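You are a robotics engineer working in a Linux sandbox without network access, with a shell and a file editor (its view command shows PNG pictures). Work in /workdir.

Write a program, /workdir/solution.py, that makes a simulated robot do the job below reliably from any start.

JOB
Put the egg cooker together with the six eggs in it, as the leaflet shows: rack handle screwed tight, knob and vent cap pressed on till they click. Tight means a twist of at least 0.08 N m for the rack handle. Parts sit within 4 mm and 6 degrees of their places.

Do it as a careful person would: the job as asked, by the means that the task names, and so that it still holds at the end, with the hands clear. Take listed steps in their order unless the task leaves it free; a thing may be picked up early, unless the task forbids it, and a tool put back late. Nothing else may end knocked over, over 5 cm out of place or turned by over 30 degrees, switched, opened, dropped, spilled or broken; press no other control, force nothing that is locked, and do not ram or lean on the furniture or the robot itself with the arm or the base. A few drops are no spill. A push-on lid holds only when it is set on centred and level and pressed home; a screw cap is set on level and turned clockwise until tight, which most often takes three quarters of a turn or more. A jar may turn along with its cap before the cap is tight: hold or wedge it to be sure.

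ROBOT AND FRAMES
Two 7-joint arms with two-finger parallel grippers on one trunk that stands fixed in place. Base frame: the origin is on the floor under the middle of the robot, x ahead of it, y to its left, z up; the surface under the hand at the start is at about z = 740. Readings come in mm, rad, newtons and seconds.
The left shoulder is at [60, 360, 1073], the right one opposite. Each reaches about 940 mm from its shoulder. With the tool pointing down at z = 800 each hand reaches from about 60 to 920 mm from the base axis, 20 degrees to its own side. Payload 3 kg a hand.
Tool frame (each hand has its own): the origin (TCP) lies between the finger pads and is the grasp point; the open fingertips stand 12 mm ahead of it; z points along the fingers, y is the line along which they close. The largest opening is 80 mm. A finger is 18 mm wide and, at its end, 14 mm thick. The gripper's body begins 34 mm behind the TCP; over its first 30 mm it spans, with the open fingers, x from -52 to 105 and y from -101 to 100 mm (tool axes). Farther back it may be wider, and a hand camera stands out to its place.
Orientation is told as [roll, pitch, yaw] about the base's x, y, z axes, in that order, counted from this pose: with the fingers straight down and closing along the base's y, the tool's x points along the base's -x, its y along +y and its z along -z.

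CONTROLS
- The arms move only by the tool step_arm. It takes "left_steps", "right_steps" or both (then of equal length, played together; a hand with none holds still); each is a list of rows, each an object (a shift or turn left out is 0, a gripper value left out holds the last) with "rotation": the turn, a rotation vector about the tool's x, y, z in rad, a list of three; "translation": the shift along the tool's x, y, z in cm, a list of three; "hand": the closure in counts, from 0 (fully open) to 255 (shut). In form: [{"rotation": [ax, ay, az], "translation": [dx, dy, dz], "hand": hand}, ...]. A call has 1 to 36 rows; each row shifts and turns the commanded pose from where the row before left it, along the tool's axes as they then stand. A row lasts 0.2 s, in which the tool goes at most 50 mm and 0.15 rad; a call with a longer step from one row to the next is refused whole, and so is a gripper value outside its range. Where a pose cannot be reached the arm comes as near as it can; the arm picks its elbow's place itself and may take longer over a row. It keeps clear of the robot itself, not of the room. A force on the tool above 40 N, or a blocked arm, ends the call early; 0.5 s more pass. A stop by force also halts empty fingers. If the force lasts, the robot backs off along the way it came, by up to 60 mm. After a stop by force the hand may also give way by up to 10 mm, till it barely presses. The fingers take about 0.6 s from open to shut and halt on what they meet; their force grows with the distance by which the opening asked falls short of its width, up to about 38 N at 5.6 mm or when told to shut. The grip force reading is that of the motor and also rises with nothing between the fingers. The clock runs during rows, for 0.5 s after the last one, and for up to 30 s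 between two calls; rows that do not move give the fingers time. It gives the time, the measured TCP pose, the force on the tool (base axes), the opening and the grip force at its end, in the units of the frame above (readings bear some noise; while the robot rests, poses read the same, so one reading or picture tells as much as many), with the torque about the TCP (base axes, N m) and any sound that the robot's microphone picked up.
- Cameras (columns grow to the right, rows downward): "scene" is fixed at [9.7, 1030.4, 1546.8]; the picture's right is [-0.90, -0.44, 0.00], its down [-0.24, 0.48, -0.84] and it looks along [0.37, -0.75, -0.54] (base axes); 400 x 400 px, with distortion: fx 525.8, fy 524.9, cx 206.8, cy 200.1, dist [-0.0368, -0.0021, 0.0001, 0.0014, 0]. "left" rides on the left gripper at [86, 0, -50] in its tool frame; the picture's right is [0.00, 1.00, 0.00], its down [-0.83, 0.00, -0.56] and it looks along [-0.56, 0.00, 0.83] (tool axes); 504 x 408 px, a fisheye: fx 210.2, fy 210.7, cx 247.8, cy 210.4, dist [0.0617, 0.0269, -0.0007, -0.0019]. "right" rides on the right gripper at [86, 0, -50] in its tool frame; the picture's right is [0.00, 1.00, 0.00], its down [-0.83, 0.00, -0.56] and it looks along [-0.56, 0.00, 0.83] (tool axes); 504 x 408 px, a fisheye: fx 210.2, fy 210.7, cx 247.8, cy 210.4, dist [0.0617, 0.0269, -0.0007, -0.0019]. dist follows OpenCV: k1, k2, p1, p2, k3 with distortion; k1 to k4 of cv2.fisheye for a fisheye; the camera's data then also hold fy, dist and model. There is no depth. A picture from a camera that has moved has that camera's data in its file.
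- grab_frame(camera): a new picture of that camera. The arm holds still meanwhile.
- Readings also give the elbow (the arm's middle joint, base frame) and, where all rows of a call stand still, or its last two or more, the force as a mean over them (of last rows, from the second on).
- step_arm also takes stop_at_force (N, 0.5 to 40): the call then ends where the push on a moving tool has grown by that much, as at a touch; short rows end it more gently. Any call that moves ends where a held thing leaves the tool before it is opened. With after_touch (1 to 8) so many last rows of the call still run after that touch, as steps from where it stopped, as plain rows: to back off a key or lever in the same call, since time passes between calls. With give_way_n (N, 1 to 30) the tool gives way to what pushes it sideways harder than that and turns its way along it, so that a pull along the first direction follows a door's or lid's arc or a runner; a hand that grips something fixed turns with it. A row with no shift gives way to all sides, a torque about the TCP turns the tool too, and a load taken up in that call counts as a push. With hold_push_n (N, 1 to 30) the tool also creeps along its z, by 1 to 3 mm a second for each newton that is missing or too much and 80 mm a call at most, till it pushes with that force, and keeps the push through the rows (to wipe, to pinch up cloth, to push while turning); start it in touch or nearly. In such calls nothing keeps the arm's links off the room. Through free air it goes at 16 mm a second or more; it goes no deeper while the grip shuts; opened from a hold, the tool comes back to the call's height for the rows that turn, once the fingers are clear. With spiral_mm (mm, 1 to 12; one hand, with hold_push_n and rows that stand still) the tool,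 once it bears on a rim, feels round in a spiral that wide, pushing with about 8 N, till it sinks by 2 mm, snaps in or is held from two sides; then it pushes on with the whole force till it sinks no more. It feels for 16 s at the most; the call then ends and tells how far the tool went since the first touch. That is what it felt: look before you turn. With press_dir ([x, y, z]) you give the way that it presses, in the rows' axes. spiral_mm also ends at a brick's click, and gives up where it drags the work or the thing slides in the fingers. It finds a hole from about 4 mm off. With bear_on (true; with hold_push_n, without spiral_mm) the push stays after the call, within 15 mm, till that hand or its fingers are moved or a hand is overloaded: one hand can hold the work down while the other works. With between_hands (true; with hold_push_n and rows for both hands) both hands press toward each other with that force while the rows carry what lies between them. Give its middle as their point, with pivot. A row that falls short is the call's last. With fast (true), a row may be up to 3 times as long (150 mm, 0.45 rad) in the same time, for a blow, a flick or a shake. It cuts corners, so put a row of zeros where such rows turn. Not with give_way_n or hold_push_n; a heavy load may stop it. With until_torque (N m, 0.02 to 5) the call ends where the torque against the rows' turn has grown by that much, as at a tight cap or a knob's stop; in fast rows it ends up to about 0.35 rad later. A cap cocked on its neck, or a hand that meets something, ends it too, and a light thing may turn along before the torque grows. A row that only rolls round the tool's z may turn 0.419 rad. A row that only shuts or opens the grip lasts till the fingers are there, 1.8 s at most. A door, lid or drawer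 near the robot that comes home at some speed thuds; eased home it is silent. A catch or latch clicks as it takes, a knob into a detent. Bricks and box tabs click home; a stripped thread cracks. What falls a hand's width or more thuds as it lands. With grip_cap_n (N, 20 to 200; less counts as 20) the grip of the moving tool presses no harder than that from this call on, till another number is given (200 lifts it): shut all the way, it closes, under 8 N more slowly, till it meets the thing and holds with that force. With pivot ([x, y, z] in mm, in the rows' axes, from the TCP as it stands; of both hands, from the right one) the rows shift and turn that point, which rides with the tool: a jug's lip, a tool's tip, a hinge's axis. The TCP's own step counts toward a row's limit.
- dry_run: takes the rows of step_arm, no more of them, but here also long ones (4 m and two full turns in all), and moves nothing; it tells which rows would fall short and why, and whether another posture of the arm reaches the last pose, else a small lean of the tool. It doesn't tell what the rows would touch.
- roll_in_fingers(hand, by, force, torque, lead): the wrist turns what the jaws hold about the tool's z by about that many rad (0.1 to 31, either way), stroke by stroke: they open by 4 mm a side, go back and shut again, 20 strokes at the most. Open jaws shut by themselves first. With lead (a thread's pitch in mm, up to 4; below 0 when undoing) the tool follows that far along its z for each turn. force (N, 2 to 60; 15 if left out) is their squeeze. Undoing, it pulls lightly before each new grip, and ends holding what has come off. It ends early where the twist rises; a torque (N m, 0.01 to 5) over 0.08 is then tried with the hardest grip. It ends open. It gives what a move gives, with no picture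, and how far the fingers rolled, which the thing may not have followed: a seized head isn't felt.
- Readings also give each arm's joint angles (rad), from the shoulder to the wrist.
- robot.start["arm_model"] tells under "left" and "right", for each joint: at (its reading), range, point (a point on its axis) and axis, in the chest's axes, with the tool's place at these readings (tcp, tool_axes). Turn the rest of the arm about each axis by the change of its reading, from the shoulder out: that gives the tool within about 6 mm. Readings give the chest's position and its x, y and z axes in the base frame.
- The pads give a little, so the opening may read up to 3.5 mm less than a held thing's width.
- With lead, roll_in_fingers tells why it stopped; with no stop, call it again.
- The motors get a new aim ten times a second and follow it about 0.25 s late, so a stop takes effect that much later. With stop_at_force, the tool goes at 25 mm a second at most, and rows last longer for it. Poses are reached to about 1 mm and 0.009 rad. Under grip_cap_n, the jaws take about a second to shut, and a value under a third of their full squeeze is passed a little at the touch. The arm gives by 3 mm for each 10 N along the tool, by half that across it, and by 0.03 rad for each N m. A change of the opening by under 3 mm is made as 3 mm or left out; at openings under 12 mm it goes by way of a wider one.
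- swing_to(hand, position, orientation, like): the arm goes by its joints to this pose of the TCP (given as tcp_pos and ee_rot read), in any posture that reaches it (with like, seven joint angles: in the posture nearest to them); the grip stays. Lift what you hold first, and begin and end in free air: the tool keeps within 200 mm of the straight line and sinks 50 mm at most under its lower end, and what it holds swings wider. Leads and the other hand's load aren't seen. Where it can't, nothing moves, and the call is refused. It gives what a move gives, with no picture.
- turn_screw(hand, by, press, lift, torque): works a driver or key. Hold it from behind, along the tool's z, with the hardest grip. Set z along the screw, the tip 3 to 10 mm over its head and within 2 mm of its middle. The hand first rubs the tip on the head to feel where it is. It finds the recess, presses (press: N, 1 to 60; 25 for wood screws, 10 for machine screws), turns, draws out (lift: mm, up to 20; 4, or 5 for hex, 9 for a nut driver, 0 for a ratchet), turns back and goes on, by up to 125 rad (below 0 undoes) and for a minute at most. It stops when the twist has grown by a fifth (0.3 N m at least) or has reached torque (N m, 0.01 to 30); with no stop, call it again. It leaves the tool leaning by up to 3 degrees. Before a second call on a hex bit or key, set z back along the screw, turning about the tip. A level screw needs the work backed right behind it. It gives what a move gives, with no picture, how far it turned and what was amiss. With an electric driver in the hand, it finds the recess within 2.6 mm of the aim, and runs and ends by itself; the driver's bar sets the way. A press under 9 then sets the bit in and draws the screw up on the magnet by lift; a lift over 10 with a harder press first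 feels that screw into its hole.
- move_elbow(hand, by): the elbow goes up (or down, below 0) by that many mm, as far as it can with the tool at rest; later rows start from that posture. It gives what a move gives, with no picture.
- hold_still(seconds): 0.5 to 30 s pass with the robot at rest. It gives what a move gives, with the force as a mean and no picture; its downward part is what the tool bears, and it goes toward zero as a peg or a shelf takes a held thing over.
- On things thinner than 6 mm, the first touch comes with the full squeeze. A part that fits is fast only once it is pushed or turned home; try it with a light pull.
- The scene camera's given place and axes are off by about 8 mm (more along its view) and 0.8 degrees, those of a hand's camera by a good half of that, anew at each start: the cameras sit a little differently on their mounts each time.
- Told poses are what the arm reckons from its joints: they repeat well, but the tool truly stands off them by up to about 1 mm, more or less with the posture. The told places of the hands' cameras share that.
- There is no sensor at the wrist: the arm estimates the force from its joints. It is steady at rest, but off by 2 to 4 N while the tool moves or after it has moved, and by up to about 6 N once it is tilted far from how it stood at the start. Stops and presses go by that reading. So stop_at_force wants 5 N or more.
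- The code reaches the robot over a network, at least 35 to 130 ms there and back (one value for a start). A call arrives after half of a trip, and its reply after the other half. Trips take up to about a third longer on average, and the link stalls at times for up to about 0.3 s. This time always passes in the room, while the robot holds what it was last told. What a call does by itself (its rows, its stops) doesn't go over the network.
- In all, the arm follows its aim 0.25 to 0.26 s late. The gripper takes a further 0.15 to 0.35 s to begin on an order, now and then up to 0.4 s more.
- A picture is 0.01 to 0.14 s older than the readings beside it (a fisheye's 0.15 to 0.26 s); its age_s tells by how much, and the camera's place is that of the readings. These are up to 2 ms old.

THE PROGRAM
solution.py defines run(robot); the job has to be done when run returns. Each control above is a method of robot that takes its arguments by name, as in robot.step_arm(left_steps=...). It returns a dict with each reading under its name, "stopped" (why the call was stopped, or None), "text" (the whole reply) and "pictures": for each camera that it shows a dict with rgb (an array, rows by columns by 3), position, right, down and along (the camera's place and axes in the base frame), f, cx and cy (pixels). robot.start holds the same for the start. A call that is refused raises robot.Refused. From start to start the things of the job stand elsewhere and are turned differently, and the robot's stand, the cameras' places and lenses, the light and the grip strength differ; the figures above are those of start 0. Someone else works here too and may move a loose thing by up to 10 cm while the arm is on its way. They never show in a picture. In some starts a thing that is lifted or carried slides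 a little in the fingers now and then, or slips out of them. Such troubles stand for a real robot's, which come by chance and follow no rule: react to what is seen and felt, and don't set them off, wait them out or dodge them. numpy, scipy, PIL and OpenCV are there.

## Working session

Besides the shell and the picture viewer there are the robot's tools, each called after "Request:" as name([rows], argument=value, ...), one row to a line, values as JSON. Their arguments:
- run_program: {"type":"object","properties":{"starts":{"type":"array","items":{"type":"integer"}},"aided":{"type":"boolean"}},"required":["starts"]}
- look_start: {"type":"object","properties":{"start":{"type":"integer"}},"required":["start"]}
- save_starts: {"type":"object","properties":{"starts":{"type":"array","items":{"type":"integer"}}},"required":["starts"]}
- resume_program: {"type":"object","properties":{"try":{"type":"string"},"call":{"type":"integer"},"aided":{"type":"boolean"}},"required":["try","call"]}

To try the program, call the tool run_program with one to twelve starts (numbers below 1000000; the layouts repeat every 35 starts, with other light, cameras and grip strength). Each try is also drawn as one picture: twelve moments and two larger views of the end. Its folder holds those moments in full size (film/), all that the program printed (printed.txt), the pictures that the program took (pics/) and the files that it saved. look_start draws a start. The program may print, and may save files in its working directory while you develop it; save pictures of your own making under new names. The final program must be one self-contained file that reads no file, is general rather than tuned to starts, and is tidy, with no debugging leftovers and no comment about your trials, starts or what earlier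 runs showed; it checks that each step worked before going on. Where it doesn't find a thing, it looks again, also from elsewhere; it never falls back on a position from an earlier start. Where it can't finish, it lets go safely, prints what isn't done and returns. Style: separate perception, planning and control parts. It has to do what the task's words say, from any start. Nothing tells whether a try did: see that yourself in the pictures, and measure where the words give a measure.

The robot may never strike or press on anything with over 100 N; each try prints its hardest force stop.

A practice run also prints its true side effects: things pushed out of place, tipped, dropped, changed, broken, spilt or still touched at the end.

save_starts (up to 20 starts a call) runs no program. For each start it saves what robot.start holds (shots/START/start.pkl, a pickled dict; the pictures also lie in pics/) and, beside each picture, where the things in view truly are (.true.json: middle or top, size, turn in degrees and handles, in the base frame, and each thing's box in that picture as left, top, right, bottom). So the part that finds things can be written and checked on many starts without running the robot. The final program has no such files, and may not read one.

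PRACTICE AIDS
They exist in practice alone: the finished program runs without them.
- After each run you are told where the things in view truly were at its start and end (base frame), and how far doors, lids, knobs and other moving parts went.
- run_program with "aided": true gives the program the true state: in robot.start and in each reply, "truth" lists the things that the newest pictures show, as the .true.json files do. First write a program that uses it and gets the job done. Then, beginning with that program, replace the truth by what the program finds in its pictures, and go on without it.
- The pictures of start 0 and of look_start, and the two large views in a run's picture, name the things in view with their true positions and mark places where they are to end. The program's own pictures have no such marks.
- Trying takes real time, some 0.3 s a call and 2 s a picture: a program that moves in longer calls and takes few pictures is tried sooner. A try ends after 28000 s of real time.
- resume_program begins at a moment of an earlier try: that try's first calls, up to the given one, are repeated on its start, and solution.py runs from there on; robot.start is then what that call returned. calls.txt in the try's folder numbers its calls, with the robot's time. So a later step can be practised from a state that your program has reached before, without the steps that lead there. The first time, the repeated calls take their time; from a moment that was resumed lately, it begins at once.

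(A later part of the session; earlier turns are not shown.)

```bash
cd /workdir; cat src/f_plan.py
```

```text
class Terrain:
    """A map of how high things stand on the table: what is over the map can be reached from above."""

    CELL, CORNER, SIZE = 1.5, np.array([60.0, -750.0]), (800, 1000)
    MARGINS = (0, 1.5, 3, 4.5, 6, 9, 12, 18)
    CLUTTER_HEIGHT = 20.0

    def __init__(self, parts, clutter=None, widest=18):
        heights = np.full(self.SIZE, -1e3, np.float32)
        if clutter is not None:
            heights[clutter] = TABLE + self.CLUTTER_HEIGHT
        for part in parts:
            skin = part.pose.to_world(part.shape.fine_skin)
            np.maximum.at(heights.ravel(), self.cell_of(skin), skin[:, 2].astype(np.float32))
        self.heights, self.grown = heights, {}
        for margin in (m for m in self.MARGINS if m <= widest):
            disc = cv2.getStructuringElement(cv2.MORPH_ELLIPSE, (2 * round(margin / self.CELL) + 1,) * 2)
            self.grown[margin] = np.maximum(cv2.dilate(heights, disc) + margin / 2, TABLE + 2).ravel()

    @classmethod
    def cell_of(cls, points):
        rows, columns = (np.clip(((points[..., k] - cls.CORNER[k]) / cls.CELL + 0.5).astype(int), 0, cls.SIZE[k] - 1)
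                         for k in (0, 1))
        return rows * cls.SIZE[1] + columns

    @classmethod
    def distances(cls, free):
        """For each cell, how far it is to the nearest cell that isn't free."""
        return cv2.distanceTransform(free.astype(np.uint8), cv2.DIST_L2, 5).ravel() * cls.CELL

    def clearance(self, points):
        """For each set of points, the widest margin that it keeps from everything; -1 if it touches."""
        cells, result = self.cell_of(points), np.full(len(points), -1.0)
        left = np.arange(len(points))
        for margin, heights in self.grown.items():
            left = left[(points[left, :, 2] >= heights[cells[left]]).all(1)]
            result[left] = margin
        return result

    def lack(self, points, margin=18):
        """By how much the points have to be raised to keep the margin."""
        return (self.grown[margin][self.cell_of(points)] - points[..., 2]).max()


BODY_SKIN = np.concatenate([solid.surface(8.0) for solid in HAND_BODY])
WRIST_SKIN = Lathe([(150, -270), (150, -200), (60, -160), (60, -106)]).surface(25.0)
BALL_SKIN = unit(Lathe([(4, -9), (8, -6), (10, 0)]).surface(2.5) - 0.5 * UP)


def hand_skin(opening):
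    return np.concatenate([BODY_SKIN, *(solid.surface(4.0) for solid in finger_solids(opening))])


class Grip:
    """How a shape is taken: at one of the heights on its axis, with the fingers closing across that or aslant."""

    def __init__(self, heights, depths, width, force=200, slants=(0,)):
        self.heights, self.width, self.force = heights, width, force
        self.depths = depths  # how far ahead of the tool's centre the pads may meet it
        self.slants = slants  # in degrees; at 90 it is taken by its two ends
        self.wide = width + 11  # the opening for taking it
        self.loose = self.wide if slants[0] else width + 6  # and for letting it go

    def families(self, shape):
        """Poses of the hand in the part's frame, with their firmness, in groups that are alike for the part."""
        slants = sorted({side * slant for side in (-1, 1) for slant in self.slants})
        leans = (0,) if self.slants is BY_ENDS else range(-20, 21, 10) if shape.symmetry else range(-150, 151, 10)
        yaws = np.radians(np.arange(0, 360, 10))
        for slant, lean, height, depth in itertools.product(slants, leans, self.heights, self.depths):
            R = Rotation.from_euler("yx", (lean, slant), degrees=True).as_matrix() @ FINGERS_DOWN
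            firmness = -0.15 * (depth + abs(height - self.heights[0])) - 4 * (slant != 0)
            for family in yaws[::3, None] if shape.symmetry else [yaws]:
                yield firmness, [Pose(UP * height, about_z(yaw) @ R) @ Pose(-UP * depth) for yaw in family]


GRIPS = {
    KNOB: Grip((9, 12, 6), (3, 6, 8), 29),
    BEAKER: Grip((56, 60), (0, 5), 34, force=20),
    RACK: Grip((31,), (3, 6), 15.6),
    HANDLE: Grip((37,), (0, 3, 6, 8), 27.4),
    EGG: Grip((27,), (0, 3, 6), 42.6, force=20),
    TIER: Grip((106,), (0, 4), 15.6),
    CUP: Grip((25, 28, 19), (4, 7, 9), 56, force=20),
    LID: Grip((61,), (2, 5), 23.6),
    CAP: Grip((7, 9.5, 12, 4), (5, 8), 23.4),
}
# Grips that only serve to fetch a part out of an awkward place.
BY_ENDS = (80, 85, 90, 95, 100)
SPARE_GRIPS = {
    KNOB: [Grip((9,), (3, 6), 18, slants=BY_ENDS)],
    BEAKER: [Grip((33,), (6, 10), 66, 20, BY_ENDS)],
    HANDLE: [Grip((22,), (3, 6), 44.5, slants=BY_ENDS)],
    EGG: [Grip((28,), (0, 4), 56, 20, BY_ENDS), Grip((28,), (3,), 53, 20, (60,)), Grip((28,), (3,), 46.5, 20, (30,))],
    CUP: [Grip((16,), (17, 21), 32, 20, BY_ENDS)],
    CAP: [Grip((7.3,), (3, 6), 14.7, slants=BY_ENDS)],
}


class Stop:
    """A pose of the hand at a part, and what speaks for it."""

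    def __init__(self, hand, part_pose, grip, clearance, in_sight=True):
        self.hand, self.part_pose, self.grip, self.clearance = hand, part_pose, grip, clearance
        lean = math.acos(np.clip(-hand.axis[2], -1, 1))
        self.merit = 10 * (1 - math.exp(-clearance / 4)) - 3 * lean - 6 * abs(hand.R[2, 1]) + 4 * in_sight

    @property
    def grasp(self):
        """The hand's pose in the part's frame."""
        return self.part_pose.inverse() @ self.hand


class Move:
    """A plan for taking a part and setting it down."""

    def __init__(self, part, arm, pick, place, merit):
        self.part, self.arm, self.pick, self.place, self.merit = part, arm, pick, place, merit
        self.clearance = min(pick.clearance, place.clearance)
        self.seat = None  # none where the part is only moved on the table


class Planner:
    """Chooses the arm and the hand's poses for taking a part and for setting it down.

    Where a method takes arms, they come as a map from each arm to a bonus for using it.
    """

    def __init__(self, part, others, clutter):
        self.part = part
        self.terrain = Terrain(others, clutter)
        self._own = {}

    def stops(self, grasps, poses, grip, taking):
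        """Those of the grasps, each of the part at the pose beside it, in which the hand touches nothing."""
        opening, most_lean = (grip.wide, math.radians(55)) if taking else (grip.loose, math.radians(95))
        hands = ((pose @ grasp, pose) for grasp, pose in zip(grasps, poses))
        usable = [(hand, pose) for hand, pose in hands
                  if -hand.axis[2] > math.cos(most_lean) and abs(hand.R[2, 1]) < 0.45]
        if not usable:
            return []
        skin = hand_skin(opening)
        points = np.array([hand.to_world(skin) for hand, _ in usable], np.float32)
        return [Stop(hand, pose, grip, clearance, self._in_sight(hand, pose))
                for (hand, pose), clearance, cloud in zip(usable, self.terrain.clearance(points), points)
                if clearance > 0 and self._passes_part(cloud, pose)]

    def _in_sight(self, hand, pose):
        """Whether the camera of the hand, a little over its stop, has a free view of the part at the pose."""
        middle = pose.to_world(self.part.shape.middle)
        ray = unit(hand.raised(35).to_world(CAMERA) - middle)
        line = middle + (self.part.shape.radius + np.arange(0, 60, 6))[:, None] * ray
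        return ray[2] > 0.2 and self.terrain.lack(line, 0) < -5

    def _passes_part(self, points, pose):
        """Whether the points can come straight down to where they are, past the part at the pose."""
        heading = pose.yaw if self.part.shape.symmetry else math.atan2(pose.axis[1], pose.axis[0])
        centred = Pose([600, 0, TABLE + 100]) @ Pose.flat(*pose.p, heading).inverse()
        key = tuple(np.round(centred.R @ pose.axis * 40))
        if key not in self._own:
            self._own[key] = Terrain([Part(self.part.shape, centred @ pose)], widest=1.5)
        return self._own[key].lack(centred.to_world(points), 1.5) <= 0

    def best(self, kinematics, stops, near=None):
        """The best of the stops that the arm reaches without touching anything, and its merit."""
        def merit(stop):
            yaw = kinematics.split(stop.hand)[1]
            usual = kinematics.bearing(stop.hand.p) if near is None else kinematics.split(near)[1]
            reach = np.linalg.norm((stop.hand.p - kinematics.shoulder)[:2])
            return stop.merit - 0.4 * abs(yaw - usual) - (max(0, abs(reach - 530) - 100) / 120) ** 2

        for value, stop in sorted(((merit(stop), stop) for stop in stops), key=lambda pair: -pair[0]):
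            joints = kinematics.reach(stop.hand)
            if joints is not None and kinematics.solve(stop.hand.raised(70), joints) is not None:
                centres, radii = kinematics.balls(joints)
                if self.terrain.lack(centres[:, None] + radii[:, None, None] * BALL_SKIN, 6) <= 0:
                    return value, stop
        return -math.inf, None

    def picks(self, grips):
        """Groups of stops that take the part, each with its firmness."""
        for grip in grips:
            for firmness, grasps in grip.families(self.part.shape):
                stops = self.stops(grasps, itertools.repeat(self.part.pose), grip, taking=True)
                if stops:
                    yield firmness, stops

    def places(self, grasp, grip, goal):
        """Stops that set the part down at the goal, turned in any way that leaves it looking the same."""
        turns = np.arange(0, 2 * math.pi - 1e-6, self.part.shape.symmetry or math.pi / 18)
        return self.stops(itertools.repeat(grasp), [goal @ Pose(R=about_z(a)) for a in turns], grip, taking=False)

    def transfer(self, arms, goal):
        """The best move that takes the part to the goal, or None."""
        options = []
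        for firmness, picks in self.picks([GRIPS[self.part.shape]]):
            places = self.places(picks[0].grasp, picks[0].grip, goal)
            if places:
                bound = firmness + max(s.merit for s in picks) + max(s.merit for s in places)
                options.append((bound, firmness, picks, places))
        best = None
        for bound, firmness, picks, places in sorted(options, key=lambda option: -option[0]):
            for arm, bonus in arms.items():
                if best is None or bound + bonus > best.merit:
                    first, pick = self.best(arm.kinematics, picks)
                    second, place = self.best(arm.kinematics, places, pick.hand) if pick else (first, None)
                    merit = firmness + bonus + first + second
                    if place and (best is None or merit > best.merit):
                        best = Move(self.part, arm, pick, place, merit)
        return best

    def any_picks(self, arms):
        """For each arm that can take the part in some way, the merit of its best way, the arm and the stop."""
        picks = []
        for firmness, stops in self.picks([GRIPS[self.part.shape], *SPARE_GRIPS.get(self.part.shape, ())]):
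            for stop in stops:
                stop.merit += firmness
            picks += stops
        bests = [(*self.best(arm.kinematics, picks), arm) for arm in arms]
        return sorted(((value + arms[arm], arm, stop) for value, stop, arm in bests if stop), key=lambda b: -b[0])

    def open_spots(self, pose, table, away_from=None, count=6):
        """Open places of the table for the part at a pose on it, the best first: for each, its poses there."""
        part = Part(self.part.shape, pose)
        footprint = part.skin[::1 + len(part.shape.skin) // 500] - part.middle
        inland, bare, low = (Terrain.distances(free) for free in
                             (table, self.terrain.heights < TABLE, self.terrain.heights < TABLE + 25))
        spots = np.mgrid[280:780:15, -450:451:15, 0:1].reshape(3, -1).T
        effort = (np.linalg.norm((spots - part.middle)[:, :2], axis=1) / 25
                  + np.maximum(np.linalg.norm(np.abs(spots) - (0, 200, 0), axis=1) - 620, 0) / 2)
        turns = [about_z(yaw) for yaw in np.radians(range(0, 360, 30))]
        merits = []
        for R in turns:
            points = spots[:, None] + footprint @ R.T
            cells = Terrain.cell_of(points)
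            merit = np.minimum(low[cells].min(1), 100) - effort
            if away_from is not None:
                merit += 2 * np.minimum(np.linalg.norm((points - away_from.middle)[..., :2], axis=2).min(1), 130)
            merits.append(np.where((inland[cells].min(1) > 15) & (bare[cells].min(1) > 12), merit, -np.inf))
        merits, best = np.array(merits), np.max(merits, 0)
        for _ in range(count):
            index = np.argmax(best)
            if best[index] > -np.inf:
                yield [part.pose.turned(R, part.middle).shifted((spots[index] - part.middle) * (1, 1, 0))
                       for R, merit in zip(turns, merits[:, index]) if merit > best[index] - 15]
            best[np.linalg.norm(spots - spots[index], axis=1) < 70] = -np.inf

    def shifts(self, arms, table, away_from=None):
        """Moves that take the part to open places of the table, the best first.

        It is set down as it will rest there or, if the hand can't do that, as it lies now.  For one that lies on
        its side there is a move for each of several headings.
        """
        part, picks, found = self.part, self.any_picks(arms), False
        for pose in (part.shape.settled(part.pose), part.pose.raised(TABLE + 3 - part.floor)):
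            for poses in self.open_spots(pose, table, away_from) if picks and not found else ():
                for group in np.array_split(poses, 4 if math.sin(pose.tilt) > 0.5 else 1):
                    for first, arm, pick in picks:
                        places = self.stops(itertools.repeat(pick.grasp), group, pick.grip, taking=False)
                        second, place = self.best(arm.kinematics, places, pick.hand)
                        if place and place.clearance >= 4.5:
                            found = True
                            yield Move(part, arm, pick, place, first + second)
                            break

    def turn_overs(self, arms, table):
        """Moves that stand a lying part up on the table, or lay one that is upside down on its side.

        A squat part may be let go a little short of that, as it tips the rest of the way by itself.
        """
        shape = self.part.shape
        tilt = 0 if self.part.pose.tilt < 2.4 else min(shape.all_tilts, key=lambda tilt: abs(tilt - math.pi / 2))
        squat = shape.height < 2 * shape.radius
        for drop, short in itertools.product((0, 8, 18), (0, 0.2, 0.35)) if squat else ((0, 0), (8, 0)):
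            pose = Pose.flat(*self.part.middle[:2], TABLE + drop) @ shape.resting(tilt + short)
            for poses in self.open_spots(pose, table, count=2):
                yield from filter(None, (self.transfer(arms, pose) for pose in poses[::3 if tilt + short else 12]))


def camera_at(place, yaw, pitch):
    """The hand's pose that puts its camera at the place."""
    R = hand_turn(yaw, pitch)
    return Pose(np.asarray(place, float) - R @ CAMERA, R)


def lookouts(kinematics, terrain, place, height):
    """Poses of the hand for two pictures of a place, from different sides and that high over the table."""
    poses = []
    for side in (-0.8, 0.8):
        yaw = kinematics.bearing(place) + side
        for back, pitch in [(back, 0.1) for back in range(80, 320, 30)] + [(30, 0.5), (-30, 0.7)]:
            pose = camera_at(place * (1, 1, 0) + UP * (TABLE + height) - about_z(yaw)[:, 0] * back, yaw, pitch)
            pose = pose.raised(max(0, 25 + terrain.lack(pose.to_world(hand_skin(80)))))
            if kinematics.reach(pose) is not None:
                poses.append(pose)
                break
    return poses


def close_ups(kinematics, terrain, part):
    """Poses of the hand for four close pictures of a part: from above, and from sides as far apart as may be."""
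    middle, reach = part.middle, part.shape.reach
    skin, options = np.concatenate([hand_skin(80), WRIST_SKIN]), []
    stances = [(0.1, 0), (0.5, 0), (0.9, 0), (0.1, 0.5), (-0.5, 0.7), (0.9, -0.3)]
    for side, (back, pitch) in itertools.product((-2, -1, 0, 1, 2), stances):
        yaw = kinematics.middle_yaw(middle) + side
        pose = camera_at(middle + (85 + reach) * (UP - back * about_z(yaw)[:, 0]), yaw, pitch)
        pose = pose.raised(max(0, terrain.lack(pose.to_world(skin))))
        if kinematics.reach(pose) is not None:
            eye = pose.to_world(CAMERA)
            hidden = terrain.lack(np.linspace(middle + reach * unit(eye - middle), eye, 20), 0) > 0
            cost = hidden + np.linalg.norm(eye - middle) / 500 + abs(side) / 50 + abs(pitch) / 2
            options.append((pose, unit(eye - middle), cost))
    chosen = []
    while options and len(chosen) < 4:
        gains = [min((np.linalg.norm(ray - other) for _, other, _ in chosen), default=ray[2]) - cost
                 for _, ray, cost in options]
        chosen.append(options.pop(np.argmax(gains)))
    return sorted((pose for pose, _, _ in chosen), key=lambda pose: kinematics.split(pose)[1])


def high_route(kinematics, start, end, skin, terrain):
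    """Poses above start and above end, between which the hand's skin passes over everything in an arc."""
    shares = np.linspace(0, 1, 2 * kinematics.steps_between(start, end, 30, arc=True) + 1)
    clouds = [pose.to_world(skin) - UP * pose.p[2] for pose in kinematics.between(start, end, shares, arc=True)]
    level = 12 + max(max(terrain.lack(cloud), TABLE + Terrain.CLUTTER_HEIGHT - cloud[:, 2].min()) for cloud in clouds)
    return [pose.raised(max(0, level - pose.p[2])) for pose in (start, end)]


class LowRoute:
    """A way for a hand with a load that leads round things rather than over them, and rises only where it has to,
    so that a part that slips doesn't fall far.  The skins of hand and load are given in the tool's axes."""

    FLOOR = TABLE + Terrain.CLUTTER_HEIGHT + 6
    CELL = 10.0

    def __init__(self, kinematics, start, end, hand, load, terrain, table):
        self.kinematics, self.start, self.end, self.terrain, self.table = kinematics, start, end, terrain, table
        self.load, self.skin = load, np.concatenate([hand, load])

    def _poses(self, shares):
        return self.kinematics.between(self.start, self.end, shares)

    def _shares(self, places):
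        """How much of its turn the hand has made at each place; it turns least near the ends."""
        behind, ahead = (np.sum((places - pose.p[:2]) ** 2, -1) + 1e-6 for pose in (self.start, self.end))
        return behind / (behind + ahead)

    def _levels(self, places, R, skin, margin):
        """How high the tool has to be over each place to keep the margin."""
        points = skin @ R.T
        heights = self.terrain.grown[margin][Terrain.cell_of(places[:, None] + points[:, :2])]
        return np.maximum((heights + 3 - points[:, 2]).max(1), self.FLOOR - points[:, 2].min())

    def _risks(self, places):
        """For each place, the tool's level and what a millimetre of the way costs there."""
        levels, risks, reaches = np.zeros((3, len(places)))
        stages = np.round(self._shares(places) * 24)
        ground = cv2.erode(self.terrain.heights, np.ones((25, 25))).ravel()[Terrain.cell_of(places)].clip(TABLE)
        for stage, pose in enumerate(self._poses(np.linspace(0, 1, 25))):
            here = stages == stage
            for margin in (18, 9):
                levels[here] = self._levels(places[here], pose.R, self.skin[::7], margin)
                excess = levels[here] + (self.load @ pose.R[2]).min() - self.FLOOR
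                harm = np.tanh(excess.clip(0) / 20) + 2 * np.tanh((excess + TABLE - ground[here]).clip(0) / 20)
                risks[here] += 0.5 + (2 if margin == 9 else 0.5) * harm
            wrists = np.column_stack([places[here], levels[here]]) - WRIST * pose.axis
            reaches[here] = np.linalg.norm((wrists - self.kinematics.shoulder)[:, :2], axis=1)
        beyond = (reaches > max(720, *reaches[:2])) | (reaches < min(330, *reaches[:2]))
        near_edge = np.clip(1 - Terrain.distances(self.table)[Terrain.cell_of(places)] / 70, 0, 1)
        return levels, risks + 12 * near_edge + 100 * beyond

    def _track(self):
        """Places on the table along the cheapest way, smoothed."""
        ends = np.array([self.start.p[:2], self.end.p[:2]])
        low, high = ends.min(0) - 140, ends.max(0) + 140
        places = np.vstack([ends, np.mgrid[low[0]:high[0]:self.CELL, low[1]:high[1]:self.CELL].reshape(2, -1).T])
        levels, risks = self._risks(places)
        links = cKDTree(places).query_pairs(1.5 * self.CELL, output_type="ndarray")
        lengths = np.linalg.norm(np.diff(np.column_stack([places, levels])[links], axis=1)[:, 0], axis=1)
        graph = csr_matrix(((lengths + 0.01) * risks[links].mean(1), links.T), shape=(len(places),) * 2)
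        following, chain = csgraph.dijkstra(graph, False, 1, return_predecessors=True)[1], [0]
        while chain[-1] != 1:
            chain.append(following[chain[-1]])
        track = places[chain]
        track[1:-1] = ndimage.uniform_filter1d(track, 3, axis=0)[1:-1]
        return track

    def poses(self):
        """Poses along the way, at most 20 mm apart across the table; the first and last are over start and end."""
        track = self._track()
        shares = np.maximum.accumulate([0, *self._shares(track[1:-1]), 1])
        turning = np.diff(shares) * self.kinematics.steps_between(self.start, self.end, math.inf)
        gone = np.cumsum([0, *np.maximum(np.linalg.norm(np.diff(track, axis=0), axis=1) / 20, turning)])
        marks = np.linspace(0, gone[-1], 3 * math.ceil(gone[-1]) + 1)
        stations = np.column_stack([np.interp(marks, gone, values) for values in (*track.T, shares)])
        turns = [pose.R for pose in self._poses(stations[:, 2])]
        levels = np.concatenate([self._levels(s[None, :2], R, self.skin, 9) for s, R in zip(stations, turns)])
        levels = ndimage.maximum_filter1d(levels, 5, mode="nearest")
        way = [Pose([*station[:2], level], R) for station, level, R in zip(stations, levels, turns)][::3]
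        way[-1] = max(way[-1], self.end, key=lambda pose: pose.p[2])
        return way
```

```bash
cd /workdir; sed -n 1,270p src/h_job.py
```

```text
# =============================================================================
# The job
# =============================================================================

# Where the left hand's camera surveys the table from: x, y, height, yaw and pitch in degrees.
SURVEY = [(360, 340, 340, 0, 15), (660, 340, 385, -70, 15), (630, 120, 385, -10, 8),
          (520, 230, 385, -150, 10), (360, 70, 340, 40, 15)]
TIGHT = 0.15  # N m, for the rack handle
MOST_LEAN = math.radians(4.2)  # of an egg in its hole


class Load:
    """A part between the fingers."""

    def __init__(self, part, pick, hand, opening):
        self.part, self.grip, self.opening, self.origin = part, pick.grip, opening, part.pose
        self.in_hand = hand.inverse() @ part.pose
        self.in_hand.p[1] -= self.in_hand.to_world(UP * self.grip.heights[0])[1]


class Job:
    def __init__(self, robot):
        self.arms = [Arm(robot, "left"), Arm(robot, "right")]
        self.scene = Scene()
        self.seats = leaflet_steps()
        self.strategy = Strategy(self.scene, self.seats)
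        self.load = None
        self.doubts = []
        self.straightened = []
        self.survey_shifts = itertools.cycle((0, 40, 20))

    def misgive(self, place, message, lost=None):
        """A picture that belies what is known is a trouble, unless a look after the same doubt has borne that out."""
        if not any(said == message and np.linalg.norm(place - where) < 6 for said, where in self.doubts):
            self.doubts.append((message, place))
            if lost:
                self.forget(lost)
            raise Trouble(message)

    def forget(self, part):
        """Takes it that the part has to be found anew."""
        self.scene.parts.remove(part)
        for seat in self.seats:
            if seat.part is part:
                seat.part, seat.done = None, False

    # -- getting about

    def travel(self, pose, opening=None):
        """Takes the working hand, with what it holds, over everything to the pose."""
        arm, load = self.arm, self.load
        hand = np.concatenate([hand_skin(arm.opening), hand_skin(opening or arm.opening), WRIST_SKIN])
        terrain = Terrain(self.scene.others(load and load.part))
        if load:
            skin = load.in_hand.to_world(load.part.shape.skin)
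            arm.hop(LowRoute(arm.kinematics, arm.pose, pose, hand, skin, terrain, self.scene.table).poses(), pose, 30)
        else:
            arm.hop(high_route(arm.kinematics, arm.pose, pose, hand, terrain), pose, 48, opening)

    def use(self, arm):
        """Makes the arm the working one; the other gets out of the way."""
        for other in sorted(self.arms, key=lambda other: other is arm):
            self.arm = other
            if other.twisted or other is not arm and other.miss(other.rest) > 20:
                self.travel(other.rest)
                if other.twisted:
                    other.swing_to_rest()

    # -- finding things

    def overview(self):
        """Pictures of the whole table, from both hands; each time from places a little apart from the last."""
        views, shift = [], next(self.survey_shifts)
        for arm in self.arms:
            self.use(arm)
            sign = arm.kinematics.sign
            for x, y, height, yaw, pitch in SURVEY:
                place = (x - shift, sign * (y + shift), TABLE + height)
                self.travel(camera_at(place, math.radians(sign * yaw), math.radians(pitch)), 80)
                views.append(arm.look())
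        return views

    def look_at(self, place, plan, preferred=None):
        """Pictures of a place from the poses that a plan gives for an arm, taken by the handier arm."""
        def merit(arm):
            effort = abs(np.linalg.norm((place - arm.kinematics.shoulder)[:2]) - 450)
            return 1000 * len(poses[arm]) + 500 * (arm is preferred) + 100 * (arm is self.arm) - effort

        poses, views = {arm: plan(arm.kinematics) for arm in self.arms}, []
        self.use(max(self.arms, key=merit))
        for pose in poses[self.arm]:
            self.travel(pose, 80)
            views.append(self.arm.look())
        return views

    def look_closer(self, place, height=270, arm=None):
        terrain = Terrain(self.scene.parts)
        return self.look_at(place, lambda kinematics: lookouts(kinematics, terrain, place, height), arm)

    def examine(self, guess):
        """Looks at a part from all round; gives the best supported way in which it may lie, as (support, part)."""
        others = self.scene.others(guess)
        terrain = Terrain(others)
        views = self.look_at(guess.middle, lambda kinematics: close_ups(kinematics, terrain, guess))
        score, part = identify(views, guess, others)
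        log('EXAMINED', guess.shape.name, round(score, 2), guess.middle.round(), part.middle.round(1), round(np.degrees(part.pose.tilt)), (views, guess, others))  #DEV
        return score, part

    def survey(self):
        """Finds all parts, and learns the cameras' mounts and where the table is free."""
        scene, views = self.scene, []
        for _ in range(2):
            views += self.overview()
            scene.calibrate(views)
            if scene.parts:
                scene.add_leaflet(views)
                hints = scene.complete(views, SURE)
                views += [view for hint in hints for view in self.look_closer(hint)]
                if hints:
                    scene.complete(views, LIKELY)
            if not scene.missing():
                break
        if not scene.of(BASE):
            raise Trouble("the cooker's base is nowhere to be seen")
        scene.refine(views)
        cells = np.dstack(np.mgrid[:Terrain.SIZE[0]:2, :Terrain.SIZE[1]:2]) * Terrain.CELL + Terrain.CORNER
        scene.table, scene.clutter = (np.kron(mask, np.ones((2, 2), bool))
                                      for mask in map_table(views, scene.parts, cells))
        self.seats[0].part, self.seats[0].done = scene.of(BASE)[0], True

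    def adopt(self, part):
        """Notes a part that has been found again; it may have come to sit in its seat."""
        part.strayed = True
        self.scene.parts.append(part)
        for seat in self.seats:
            if seat.shape is part.shape and not seat.part and seat.on.part and not seat.fastens:
                if seat.holds(part) and part.pose.tilt < MOST_LEAN:
                    seat.part, seat.done, part.on = part, True, seat.on.part

    def find_missing(self, views, place, doubtful):
        """Examines the places where the pictures suggest missing parts; finds that aren't plain go to doubtful."""
        scene = self.scene
        for shape in scene.missing():
            for guess in scene.guesses(views, shape, place)[:scene.lacks(shape) + 2]:
                examined = [part for _, part in doubtful if part.shape is shape]
                if scene.lacks(shape) and not guess.overlaps(scene.parts + examined):
                    score, part = self.examine(guess)
                    if score > shape.plain:
                        self.adopt(part)
                    else:
                        doubtful.append((score, part))

    def look_again(self, place, everywhere):
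        """Brings the scene up to date round a place, and farther off if something is missing then."""
        self.arm.move(self.arm.pose.raised(max(0, TABLE + 280 - self.arm.pose.p[2])))
        if self.arm.shortfalls:
            self.arm.swing_to_rest()
        doubtful = []
        for look in (lambda: self.look_closer(place), self.overview):
            views = look()
            self.scene.review(views)
            self.find_missing(views, place, doubtful)
            if not self.scene.missing() and not everywhere:
                break
        for score, part in best_finds(doubtful, self.scene.parts):
            if self.scene.lacks(part.shape) and score > 0.7 * part.shape.plain:
                self.adopt(part)

    def look_over_cooker(self, height, arm=None):
        top = self.scene.stack()[-1]
        views = self.look_closer(top.middle, top.middle[2] - TABLE + height, arm)
        self.scene.follow_cooker(views)
        return views

    def sits_right(self, views, seat):
        """Measures a part in its seat; tells whether it sits right, or None if it is hidden."""
        self.scene.move(seat.part, seat.shape.alike_near(seat.goal, seat.part.pose))
        seen = self.scene.locate(views, seat.part, doubt(2, 0.05), 6)
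        toppled = seen and seat.shape is EGG and self.scene.lies_otherwise(views, seat.part)
        return seen and seat.holds(seat.part) and not toppled

    def inspect(self, seats, arm=None):
        """Looks at the parts in these seats; any that two looks don't find sitting right has to be set in anew."""
        for height in (210, 170):
            views = self.look_over_cooker(height, arm)
            seats = [seat for seat in seats if self.sits_right(views, seat) is False]
            if not seats:
                return
        for seat in seats:
            self.forget(seat.part)
        raise Trouble(f"the {seats[0].shape.name} doesn't sit right")

    def inspect_loose(self, arm=None):
        """Inspects all that only lies in its seat, and that nothing covers yet."""
        top = self.scene.stack()[-1]
        self.inspect([seat for seat in self.seats if seat.part and not seat.fastens and not seat.shape.decks
                      and seat.part.on in (top, self.seats[0].part)], arm)

    # -- taking

    def reach_for(self, part, pick):
        """Brings the open fingers round the part, with a last look just before they get there."""
        arm = self.arm
        rise = part.skin[:, 2].max() - pick.hand.to_world(hand_skin(pick.grip.wide))[:, 2].min()
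        self.travel(pick.hand.raised(rise + 10), pick.grip.wide)
        if not self.scene.locate([arm.look()], part, sliding(part.shape, 3, 0.3)):
            self.misgive(part.middle, f"the {part.shape.name} isn't where it was", lost=part)
        hand = part.shape.alike_near(part.pose, pick.part_pose) @ pick.grasp
        if np.linalg.norm(hand.p - pick.hand.p) > max(pick.clearance, 4) or hand.angle_to(pick.hand) > 0.3:
            raise Shift(f"the {part.shape.name} has shifted")
        arm.move(hand.raised(rise + 6), 10)
        if not arm.feel_to(hand, 5, 8):
            arm.move(arm.pose.raised(30))
            raise Trouble(f"the hand didn't get round the {part.shape.name}")

    def take(self, part, pick):
        arm, grip = self.arm, pick.grip
        self.reach_for(part, pick)
        arm.set_opening(0, grip_cap_n=grip.force)
        if abs(arm.opening - grip.width + 1) > 3.5:
            self.open_and_rise(max(grip.wide, arm.opening + 8))
            raise Trouble(f"the fingers missed the {part.shape.name}")
        self.load, part.strayed = Load(part, pick, arm.pose, arm.opening), False
        self.lift()

    def past_handle(self, hand):
        """The sideways shift with which a held egg gets past the head of the rack handle."""
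        for handle in self.scene.of(HANDLE):
            away = (hand.p - handle.middle) * (1, 1, 0)
            if self.load.part.shape is EGG and handle.on and np.linalg.norm(away) < 80:
                return 10 * unit(away)
        return np.zeros(3)

    def lift(self):
        pose = self.arm.pose
        self.check_hold(self.arm.move(pose.raised(15).shifted(self.past_handle(pose)), 5))

    def check_hold(self, in_doubt=False):
        """Makes sure that the part is still between the fingers; they shut again if it may have slid."""
        arm, load = self.arm, self.load
        if in_doubt or arm.opening < load.opening - 3:
            arm.set_opening(0)
            load.opening = arm.opening
        if arm.opening < 8:
            self.load = None
            self.forget(load.part)
            raise Trouble(f"the {load.part.shape.name} slipped out of the fingers")

    # -- setting down

    def carry(self, pose):
        """Takes the held part to the hand's pose, and sees how it lies in the fingers then; gives the picture."""
        arm, load = self.arm, self.load
        if np.linalg.norm((pose.p - arm.pose.p)[:2]) < 12 and pose.angle_to(arm.pose) < 0.35:
            self.check_hold(arm.move(pose, 10))
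        else:
            self.travel(pose)
            self.check_hold()
        view = arm.look()
        load.part.pose = view.hand @ load.in_hand
        self.scene.locate_held(view, load.part)
        load.in_hand = view.hand.inverse() @ load.part.pose
        return view

    def aim(self, place, seat=None):
        """Holds the part just over the place, looks, and tells the hand's pose that sets it down there."""
        arm, load, part = self.arm, self.load, self.load.part
```

```bash
cd /workdir; sed -n 271,520p src/h_job.py; cat src/g_ctl.py
```

```text
        entry = seat.entry if seat else 0
        for _ in range(2):
            view = self.carry(place.hand.raised(entry + 18).shifted(self.past_handle(place.hand)))
            if seat and self.scene.locate([view], seat.on.part, sliding(seat.on.shape, 1.5, 0.5), 5) is False:
                self.misgive(seat.goal.p, f"the {seat.on.shape.name} isn't where it was")
            goal = seat.goal if seat else place.part_pose
            planned = part.shape.alike_near(goal, place.part_pose) @ place.grasp
            hand = part.shape.alike_near(goal, part.pose) @ load.in_hand.inverse()
            if np.linalg.norm(hand.p - planned.p) < max(4, place.clearance - 2) and hand.angle_to(planned) < 0.1:
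                break
            planner = Planner(part, self.scene.others(part), self.scene.clutter)
            _, place = planner.best(arm.kinematics, planner.places(load.in_hand.inverse(), load.grip, goal), hand)
            log('  replanned', place and place.clearance)  #DEV
            if place is None:
                raise Trouble(f"the {part.shape.name} can't be set down as it lies in the fingers")
            hand = place.hand
        self.check_hold(arm.move(hand.raised(entry + 6), 10))
        return hand

    def open_and_rise(self, opening):
        self.arm.set_opening(min(opening, 80))
        self.arm.move(self.arm.pose.raised(20), 5)
        self.arm.move(self.arm.pose.raised(25))

    def let_go(self):
        """Opens the fingers, rises and gives a picture from there."""
        load, self.load = self.load, None
        load.part.pose = self.arm.pose @ load.in_hand
        self.open_and_rise(load.grip.loose)
        return self.arm.look()

    def set_aside(self, place):
        """Sets the held part down out of the cooker."""
        part = self.load.part
        height = self.arm.touch_down(self.aim(place))
        log('  touch', round(height, 1))  #DEV
        self.check_hold()
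        view = self.let_go()
        part.pose = part.shape.settled(part.pose, min(part.floor, Part(part.shape, place.part_pose).floor))
        if part.shape is EGG or self.scene.locate([view], part, sliding(part.shape, 3, 0.3)) is False:
            score, found = self.examine(part)
            if score < 0.8 * part.shape.plain:
                self.forget(part)
                raise Trouble(f"the {part.shape.name} didn't stay where it was set down")
            part.pose = found.pose

    def thread(self, seat, place):
        """Brings the held handle onto its stud; it isn't lifted again, as it may have caught in the thread."""
        arm = self.arm
        hand = self.aim(place, seat)
        first = arm.touch_down(hand)
        for spiral in (4, 7):
            if arm.height_over(hand) > max(first - 3.5, seat.entry / 2):
                arm.press(8, spiral)
        log('  threaded', round(first, 1), (arm.pose.p - hand.p).round(1))  #DEV
        self.check_hold()
        return False

    def insert(self, seat, place):
        """Brings the held part into its seat; tells whether it clicked."""
        arm = self.arm
        for attempt in range(3):
            hand = self.aim(place, seat)
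            height, clicked = arm.touch_down(hand), False
            log('  touch', round(height, 1))  #DEV
            if seat.press or attempt and height > seat.entry / 2:
                clicked = arm.press(seat.press or 8, spiral=3 + attempt)
                log('  pressed', clicked, (arm.pose.p - hand.p).round(1))  #DEV
            self.check_hold()
            if clicked or arm.height_over(hand) < seat.entry / 2:
                return clicked or seat.press > 0 and arm.press(30)
            self.lift()
        raise Trouble(f"the {seat.shape.name} doesn't go into its seat")

    def fill(self, seat, place):
        part = self.load.part
        clicked = (self.thread if seat.shape is HANDLE else self.insert)(seat, place)
        view = self.let_go()
        seen = self.scene.locate([view], part, doubt(1.5, 0.04), 0)
        log('SEATED', seat.shape.name, seen, seat.goal.to_local(part.middle).round(1) - part.shape.middle, round(np.degrees((seat.goal.inverse() @ part.pose).tilt), 1), 'q3', self.arm.joints[2])  #DEV
        seat.part, part.on = part, seat.on.part
        if seat.shape is EGG and seen and self.leans(seat, view):
            seat.part = part.on = None
            return
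        if not clicked and not (seen and seat.holds(part)):
            self.inspect([seat], self.arm)
        seat.done = clicked or not seat.fastens

    def leans(self, seat, view):
        """Measures an egg in its hole from two sides; tells whether it leans so that it is best set in anew."""
        arm, egg, rack = self.arm, seat.part, seat.on.part
        terrain = Terrain(self.scene.parts)
        sides = (view.hand.turned(about_z(angle), egg.middle) for angle in (-1.5, 1.5))
        sides = (pose.raised(max(0, terrain.lack(pose.to_world(hand_skin(80)), 9))) for pose in sides)
        sides = [pose for pose in sides if arm.kinematics.reach(pose) is not None]
        views = [view]
        if sides:
            self.travel(max(sides, key=lambda pose: np.linalg.norm(pose.to_world(CAMERA) - rack.middle)), 80)
            views.append(arm.look())
        lean = np.zeros(3)
        for view in views:
            self.scene.locate([view], rack, sliding(RACK, 1.5, 0.5), 0)
            lean += self.scene.lean_across(view, egg, seat.goal)
        log('LEAN', round(np.degrees(np.linalg.norm(lean)), 1))  #DEV
        if np.linalg.norm(lean) < MOST_LEAN or self.straightened.count(egg) >= 3:
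            return False
        self.straightened.append(egg)
        egg.pose = seat.goal.turned(turn(lean), seat.goal.to_world(EGG.middle - UP * EGG_ROCKS))
        planner = Planner(egg, self.scene.others(egg), None)
        return planner.transfer(dict.fromkeys(self.arms, 0), seat.goal) is not None

    # -- making fast

    def over_axis(self, part, height):
        """The hand's pose with the fingers straight down on the part's axis, and the wrist in mid range."""
        return Pose(part.pose.to_world(UP * height), hand_turn(self.arm.kinematics.middle_yaw(part.pose.p)))

    def push_home(self, seat):
        """Presses a part that hasn't clicked yet from above, with shut fingers."""
        arm, part = self.arm, seat.part
        hand = self.over_axis(part, part.shape.height + 12)
        self.travel(hand.raised(10), 1)
        arm.touch_down(hand)
        clicked = arm.press(30)
        sunk = arm.height_over(self.over_axis(Part(seat.shape, seat.goal), part.shape.height + 12)) < 1.5
        arm.move(arm.pose.raised(30))
        if not clicked and not sunk:
            raise Trouble(f"the {part.shape.name} doesn't click home")

    def screw(self, seat):
        """Turns the handle till it is tight; one that binds at once is eased and turned on anew."""
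        arm, part = self.arm, seat.part
        self.scene.move(part, Pose([*part.pose.p[:2], seat.goal.p[2] + 3]))
        self.reach_for(part, Stop(self.over_axis(part, 37), part.pose, GRIPS[HANDLE], 6))
        rolled, tight = arm.roll(50, TIGHT)
        log('  roll', rolled, tight, arm.pose.p, arm.reply.get('heard'))  #DEV
        if tight and rolled < 8:
            arm.roll(-rolled - 2, 2 * TIGHT)
            rolled, tight = arm.roll(50, TIGHT)
        self.open_and_rise(GRIPS[HANDLE].wide)
        if not tight:
            self.forget(part)
            raise Trouble("the rack handle doesn't get tight")
        views = [arm.look()]
        self.scene.follow_cooker(views)
        if not self.sits_right(views, seat):
            self.misgive(seat.goal.p, "the rack handle doesn't look screwed home")

    # -- the order of work

    def step(self):
        """Does the next thing that is to be done."""
        for seat in self.seats:
            if seat.part and not seat.done:
                (self.screw if seat.shape is HANDLE else self.push_home)(seat)
                seat.done = True
                return
        move = self.strategy.next_move({arm: (arm is self.arm) - 5.0 * arm.shortfalls for arm in self.arms})
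        if move is None:
            place = self.seats[0].part.middle
            for part in self.scene.loose():
                if part.strayed:
                    self.forget(part)
                    place = part.middle
            raise DeadEnd(f"there is no way to go on with the {self.undone()[0]}", place)
        log('plan', move.part.shape.name, 'seat' if move.seat else 'SHIFT', move.arm.side, round(move.merit, 1), [(s.clearance, s.hand.p.round(), round(np.degrees(np.arccos(np.clip(-s.hand.axis[2],-1,1)))), round(np.degrees(move.arm.kinematics.split(s.hand)[1]))) for s in (move.pick, move.place)])  #DEV
        if move.seat and move.seat.shape.decks:
            self.inspect_loose(move.arm)
        self.use(move.arm)
        self.take(move.part, move.pick)
        if move.seat:
            self.fill(move.seat, move.place)
        else:
            self.set_aside(move.place)
        for arm in self.arms:
            arm.shortfalls = 0

    def undone(self):
        return [seat.shape.name for seat in self.seats if not seat.done]

    def put_back(self):
        """Frees the hand: what it still holds goes back to where it came from, or failing that straight down."""
        arm, load = self.arm, self.load
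        if not load:
            return
        self.check_hold(in_doubt=True)
        origin, load.origin = load.origin, None
        if origin:
            self.set_aside(Stop(origin @ load.in_hand.inverse(), origin, load.grip, 0))
        else:
            arm.feel_to(arm.pose.raised(TABLE - arm.pose.p[2]), 2, 5)
            self.let_go()
            self.forget(load.part)

    def work(self):
        """Goes through the steps; after a trouble it frees the hand, looks again and goes on."""
        self.survey()
        fewest, setbacks = len(self.seats), []  # the kinds of the troubles since the work last got further
        unsure = self.seats[0].part.middle if self.scene.missing() else None
        while True:
            try:
                if unsure is not None:
                    self.put_back()
                    self.look_again(unsure, everywhere=len(setbacks) % 4 == 0)
                    unsure = None
                while self.undone():
                    self.step()
                self.inspect_loose()
                return
            except Trouble as trouble:
                log('TROUBLE', trouble)  #DEV
                if len(self.undone()) < fewest:
                    fewest, setbacks = len(self.undone()), []
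                setbacks.append(type(trouble))
                if len(setbacks) > 16 or setbacks.count(DeadEnd) > 3:
                    raise
                if unsure is None and not (isinstance(trouble, Shift) and setbacks.count(Shift) % 2):
                    unsure = self.arm.pose.p if trouble.place is None else trouble.place
                if not isinstance(trouble, Shift):
                    self.strategy.shifted.clear()

    def withdraw(self):
        """Sets down what is still held and takes both hands out of the way."""
        for action in (self.put_back, self.put_back, lambda: self.use(None)):
            try:
                action()
            except Trouble as trouble:
                print(f"While withdrawing: {trouble}.")


def run(robot):
    job = Job(robot)
    try:
        job.work()
    except Trouble as trouble:
        print(f"Stopped: {trouble}. Not in place: {', '.join(dict.fromkeys(job.undone()))}.")
    job.withdraw()


# =============================================================================
# Control
# =============================================================================

class Trouble(Exception):
    """A step went otherwise than planned; the job looks again and tries anew."""

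    def __init__(self, message, place=None):
        super().__init__(message)
        self.place = place  # where to look, if not at the hand


class Shift(Trouble):
    """A part was seen a little off its known place; it is enough to plan anew."""


class DeadEnd(Trouble):
    """The part whose turn it is can't be found or can't be got at."""


class Arm:
    """Moves one arm and keeps its newest readings."""

    FULL_OPENING = 80.2

    def __init__(self, robot, side):
        self.robot, self.side = robot, side
        self.kinematics = Kinematics(side, robot.start)
        self.mount = Mount()
        self.reply = robot.start
        self.shortfalls = 0  # how often it has failed to get somewhere since a part was last moved
        self.rest = Pose([400, 520 * self.kinematics.sign, TABLE + 340], FINGERS_DOWN)

    def _reading(self, name):
        return self.reply[f"{self.side}_{name}"]

    @property
    def pose(self):
        return Pose(self._reading("tcp_pos"),
                    Rotation.from_euler("xyz", self._reading("ee_rot")).as_matrix() @ FINGERS_DOWN)

    @property
    def opening(self):
        return self._reading("width")

    @property
    def joints(self):
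        return np.array(self._reading("joint angles"))

    def call(self, control, **arguments):
        try:
            self.reply = getattr(self.robot, control)(**arguments)
        except self.robot.Refused as refusal:
            raise Trouble(f"the {self.side} arm refused a move: {refusal}") from refusal
        return self.reply

    def play(self, rows, **options):
        """Runs rows of step_arm; tells why they were stopped, or None."""
        for first in range(0, len(rows), 36):
            stopped = self.call("step_arm", **{f"{self.side}_steps": rows[first:first + 36]}, **options)["stopped"]
            if stopped:
                return stopped
        return None

    def rows(self, start, end, stride, arc=False):
        """Rows that lead from one pose to another, with at most stride mm in each."""
        count = self.kinematics.steps_between(start, end, stride, arc)
        poses = [start] + self.kinematics.between(start, end, np.arange(1, count + 1) / count, arc)
        steps = [a.inverse() @ b for a, b in zip(poses, poses[1:])]
        return [{"translation": (step.p / 10).tolist(), "rotation": turn_vector(step.R).tolist()} for step in steps]

    def miss(self, pose):
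        return np.linalg.norm(self.pose.p - pose.p)

    def height_over(self, pose):
        return self.pose.p[2] - pose.p[2]

    def counts(self, opening):
        return int(np.clip(round(255 * (1 - opening / self.FULL_OPENING)), 0, 255))

    def move(self, pose, stride=20, **options):
        """Goes straight to the pose and comes to rest; tells why it was stopped, or None."""
        return self.play(self.rows(self.pose, pose, stride) + [{}], **options)

    def hop(self, way, end, stride, opening=None):
        """Goes up, along the way and down to the end; the fingers go to the opening as the way begins."""
        rise = self.rows(self.pose, way[0], 25) + [{}] if self.miss(way[0]) > 1 else []
        across = [row for leg in zip(way, way[1:]) for row in self.rows(*leg, stride, arc=True)]
        if opening is not None:
            across[0]["hand"] = self.counts(opening)
        fall = [{}] + self.rows(way[-1], end, 25) if way[-1].p[2] - end.p[2] > 1 else []
        stopped = self.play(rise + across + fall + [{}])
        if not stopped and 2 < self.miss(end) < 15:
            stopped = self.move(end)
        if stopped:
            raise Trouble(stopped)
        if self.miss(end) > 5:
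            self.shortfalls += 1
            raise Trouble(f"the {self.side} arm fell short")

    def feel_to(self, pose, stride, force):
        """Goes to the pose unless something is in the way; tells whether it got there."""
        for _ in range(3):
            before = self.pose
            if not self.move(pose, stride, stop_at_force=force):
                self.shortfalls += self.miss(pose) > 3
                return self.miss(pose) <= 3
            if self.miss(before) < 2:
                break
        return False

    def touch_down(self, pose):
        """Goes down slowly till it meets something, which it expects at the pose; tells how high over that it is."""
        for _ in range(2):
            self.move(pose.raised(-5), 1.5, stop_at_force=5)
            if self.height_over(pose) < 2:
                break
        return self.height_over(pose)

    def press(self, force, spiral=None):
        """Pushes straight down, feeling round for a hole first if a spiral is given; tells whether it clicked."""
        options = {"spiral_mm": spiral} if spiral else {}
        self.play([{}] * 6, hold_push_n=force, press_dir=(self.pose.R.T @ -UP).tolist(), **options)
        return any(sound in str(self.reply.get("heard")) for sound in ("snap", "click"))

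    def roll(self, angle, torque):
        """Screws what is between the fingers; tells how far they rolled and whether the torque was reached."""
        rolled = 0
        while rolled < abs(angle) - 1:
            reply = self.call("roll_in_fingers", hand=self.side, by=math.copysign(min(abs(angle) - rolled, 30), angle),
                              force=15, torque=torque, lead=math.copysign(1.0, angle))
            rolled += abs(reply["fingers rolled"])
            if reply["stopped"] or abs(reply["fingers rolled"]) < 1:
                break
        return rolled, "torque" in str(self.reply["stopped"])

    @property
    def twisted(self):
        """Whether the elbow has drifted far from where the planning takes it to be."""
        return abs(self.joints[2]) > 1.0

    def swing_to_rest(self):
        """Swings the arm by its joints, from free air, to its place of rest with the elbow up."""
        self.call("swing_to", hand=self.side, position=self.rest.p.tolist(), orientation=[0, 0, 0],
                  like=self.kinematics.solve(self.rest).tolist())

    def set_opening(self, opening, **options):
        self.play([{"hand": self.counts(opening)}], **options)

    def look(self):
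        picture = self.robot.grab_frame(camera=self.side)["pictures"][self.side]
        return View(picture, self.pose, self.opening, self.mount)
```

```bash
cd /workdir; ls runs | tail -30 | tr '\n' ' '; echo; grep -n "roll_in" runs/021_start77/calls.txt | cut -c1-250; grep -n -A3 -B3 "roll_in" runs/021_start77/calls.txt | cut -c1-160 | head -20; grep -n "roll" runs/021_start77/log.txt | cut -c1-600; ls runs/021_start77; cat dev/dbg.py
```

```text
020_start46 020_start47 020_start48 020_start49 020_start50 020_start52 021_start77 021_start78 021_start79 021_start80 021_start81 021_start82 021_start83 021_start84 021_start85 021_start86 021_start87 021_start88 022_start54 022_start55 022_start56 022_start57 022_start58 022_start70 022_start71 022_start72 022_start73 022_start74 022_start75 022_start76 
122:122 331.6 s roll_in_fingers
123:123 352.2 s roll_in_fingers
119-119 264.7 s grab_frame
120-120 265.8 s step_arm
121-121 267.8 s step_arm
122:122 331.6 s roll_in_fingers
123:123 352.2 s roll_in_fingers
124-124 353.6 s step_arm
125-125 355.2 s step_arm
126-126 356.4 s step_arm
178:#122 roll l 0 {'by': 30.0, 'force': 15, 'torque': 0.15, 'lead': 1.0} t331.6 [577.1, 40.8, 858.9] [-0.4, 0.2, 102.8] F [-1.4, 0.0, -1.7] w 41.4 g 0.1  [('fingers rolled', 18.85), ('strokes', 7)]
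179:#123 roll l 0 {'by': 30.0, 'force': 15, 'torque': 0.15, 'lead': 1.0} t352.2 [578.5, 41.4, 858.7] [0.3, -0.2, -84.2] F [-0.4, 1.0, -1.8] w 42.0 g 0.0 the twist at the wrist rose to the torque asked for [('fingers rolled', 0.035), ('strokes', 2)]
180:>   roll 18.885 True [578.5  41.4 858.7] None
calls.txt
exam.pkl
film
film.png
locs.pkl
log.txt
pics
printed.txt
shots.pkl
solution.py

import pickle as _pk, time as _tm
class Spy:
    """Logs each call and keeps each picture."""
    def __init__(s,robot):
        s._r=robot; s.start=robot.start; s.Refused=robot.Refused; s.f=open('log.txt','w'); s.n=0; s.shots=[]; s.last=dict(robot.start); s.tag=''
    def log(s,*a): print(*a,file=s.f,flush=True)
    def __getattr__(s,name):
        def f(**k):
            s.n+=1
            try: r=getattr(s._r,name)(**k)
            except Exception as e:
                s.log('#%d'%s.n,name,'EXC',e); raise
            if name=='grab_frame':
                c=k['camera']; p=dict(r['pictures'][c]); p.update(cam=c,tag=s.tag,call=s.n,truth=r.get('truth'),t=s.last['time_s'])
                if c!='scene': p.update(tcp=s.last[c+'_tcp_pos'],ee=s.last[c+'_ee_rot'],width=s.last[c+'_width'],joints=s.last[c+'_joint angles'])
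                s.shots.append(p); s.log('#%d'%s.n,'shot',len(s.shots)-1,c,s.tag)
            elif name=='dry_run': s.log('#%d'%s.n,'dry',r['text'])
            else:
                s.last=r; h=k.get('hand') or ('left' if 'left_steps' in k else 'right' if 'right_steps' in k else getattr(s,'h','left')); s.h=h
                o={a:b for a,b in k.items() if not a.endswith('_steps') and a!='hand'}
                ex=[(a,b) for a,b in r.items() if a not in ('text','truth','pictures','stopped','time_s','arm_model') and not a.startswith(('left_','right_','chest')) and 'joints allow' not in a and not a.startswith('stopped in')]
                s.log('#%d'%s.n,name[:4],h[0],len(k.get(h+'_steps',[])),o or '','t%.1f'%r['time_s'],r[h+'_tcp_pos'],[round(float(np.degrees(a)),1) for a in r[h+'_ee_rot']],'F',r[h+'_ft_force'],'w',r[h+'_width'],'g',r[h+'_gripper_force'],(r['stopped'] or '').replace('; the commanded pose now lies on the row\'s line, as far along as the tool got','').replace('the force on the tool changed by as much as was asked','touch'),ex or '')
            return r
        return f
    def save(s): _pk.dump(s.shots,open('shots.pkl','wb'))

_SPY=None; _LOCS=[]
_vi=View.__init__
def _vinit(s,*a):
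    _vi(s,*a); s.idx=len(_SPY.shots)-1
View.__init__=_vinit
_loc=Scene.locate
def _locate(s,views,part,*a,**k):
    _LOCS.append(dict(views=[(v.idx,v.mount.error.copy(),v.mount.table_tint.copy()) for v in views],parts=[(p.shape.name,p.pose.p,p.pose.R) for p in s.parts],i=s.parts.index(part),a=a,k=k))
    return _loc(s,views,part,*a,**k)
Scene.locate=_locate
_EXAM=[]
def log(*a):
    if a[0]=='EXAMINED':
        vs,g,o=a[-1]; a=a[:-1]
        _EXAM.append(dict(views=[(v.idx,v.mount.error.copy(),v.mount.table_tint.copy()) for v in vs],parts=[(p.shape.name,p.pose.p,p.pose.R) for p in [g]+o],i=0,out=a))
    if _SPY: _SPY.log('>',*a)
_run=run
def run(robot):
    global _SPY
    np.set_printoptions(precision=2,suppress=True,linewidth=200,legacy='1.25')
    _SPY=Spy(robot)
    try: _run(_SPY)
    except Exception:
        import traceback; _SPY.log(traceback.format_exc()); print(traceback.format_exc()[-300:])
    finally: _SPY.save(); _pk.dump(_LOCS,open('locs.pkl','wb')); _pk.dump(_EXAM,open('exam.pkl','wb'))
```

```bash
cd /workdir; cp -r src /tmp/src_022; cat > solution.py <<'EOF'
import numpy as np
def run(robot):
    r=robot.step_arm(left_steps=[{"hand":255}],grip_cap_n=200)
    r=robot.hold_still(seconds=1)
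    print('grip',r['left_width'],r['left_moment'])
    total=0
    for d in [0.01]*3+[-0.01]*12+[-0.05]*4:
        robot.step_arm(left_steps=[{"rotation":[0,0,d]},{},{}]); total+=d
        r=robot.hold_still(seconds=0.5)
        print(round(total,3), 'yaw',r['left_ee_rot'][2],'Mz',r['left_moment'][2])
EOF
```

```text
(no output)
```

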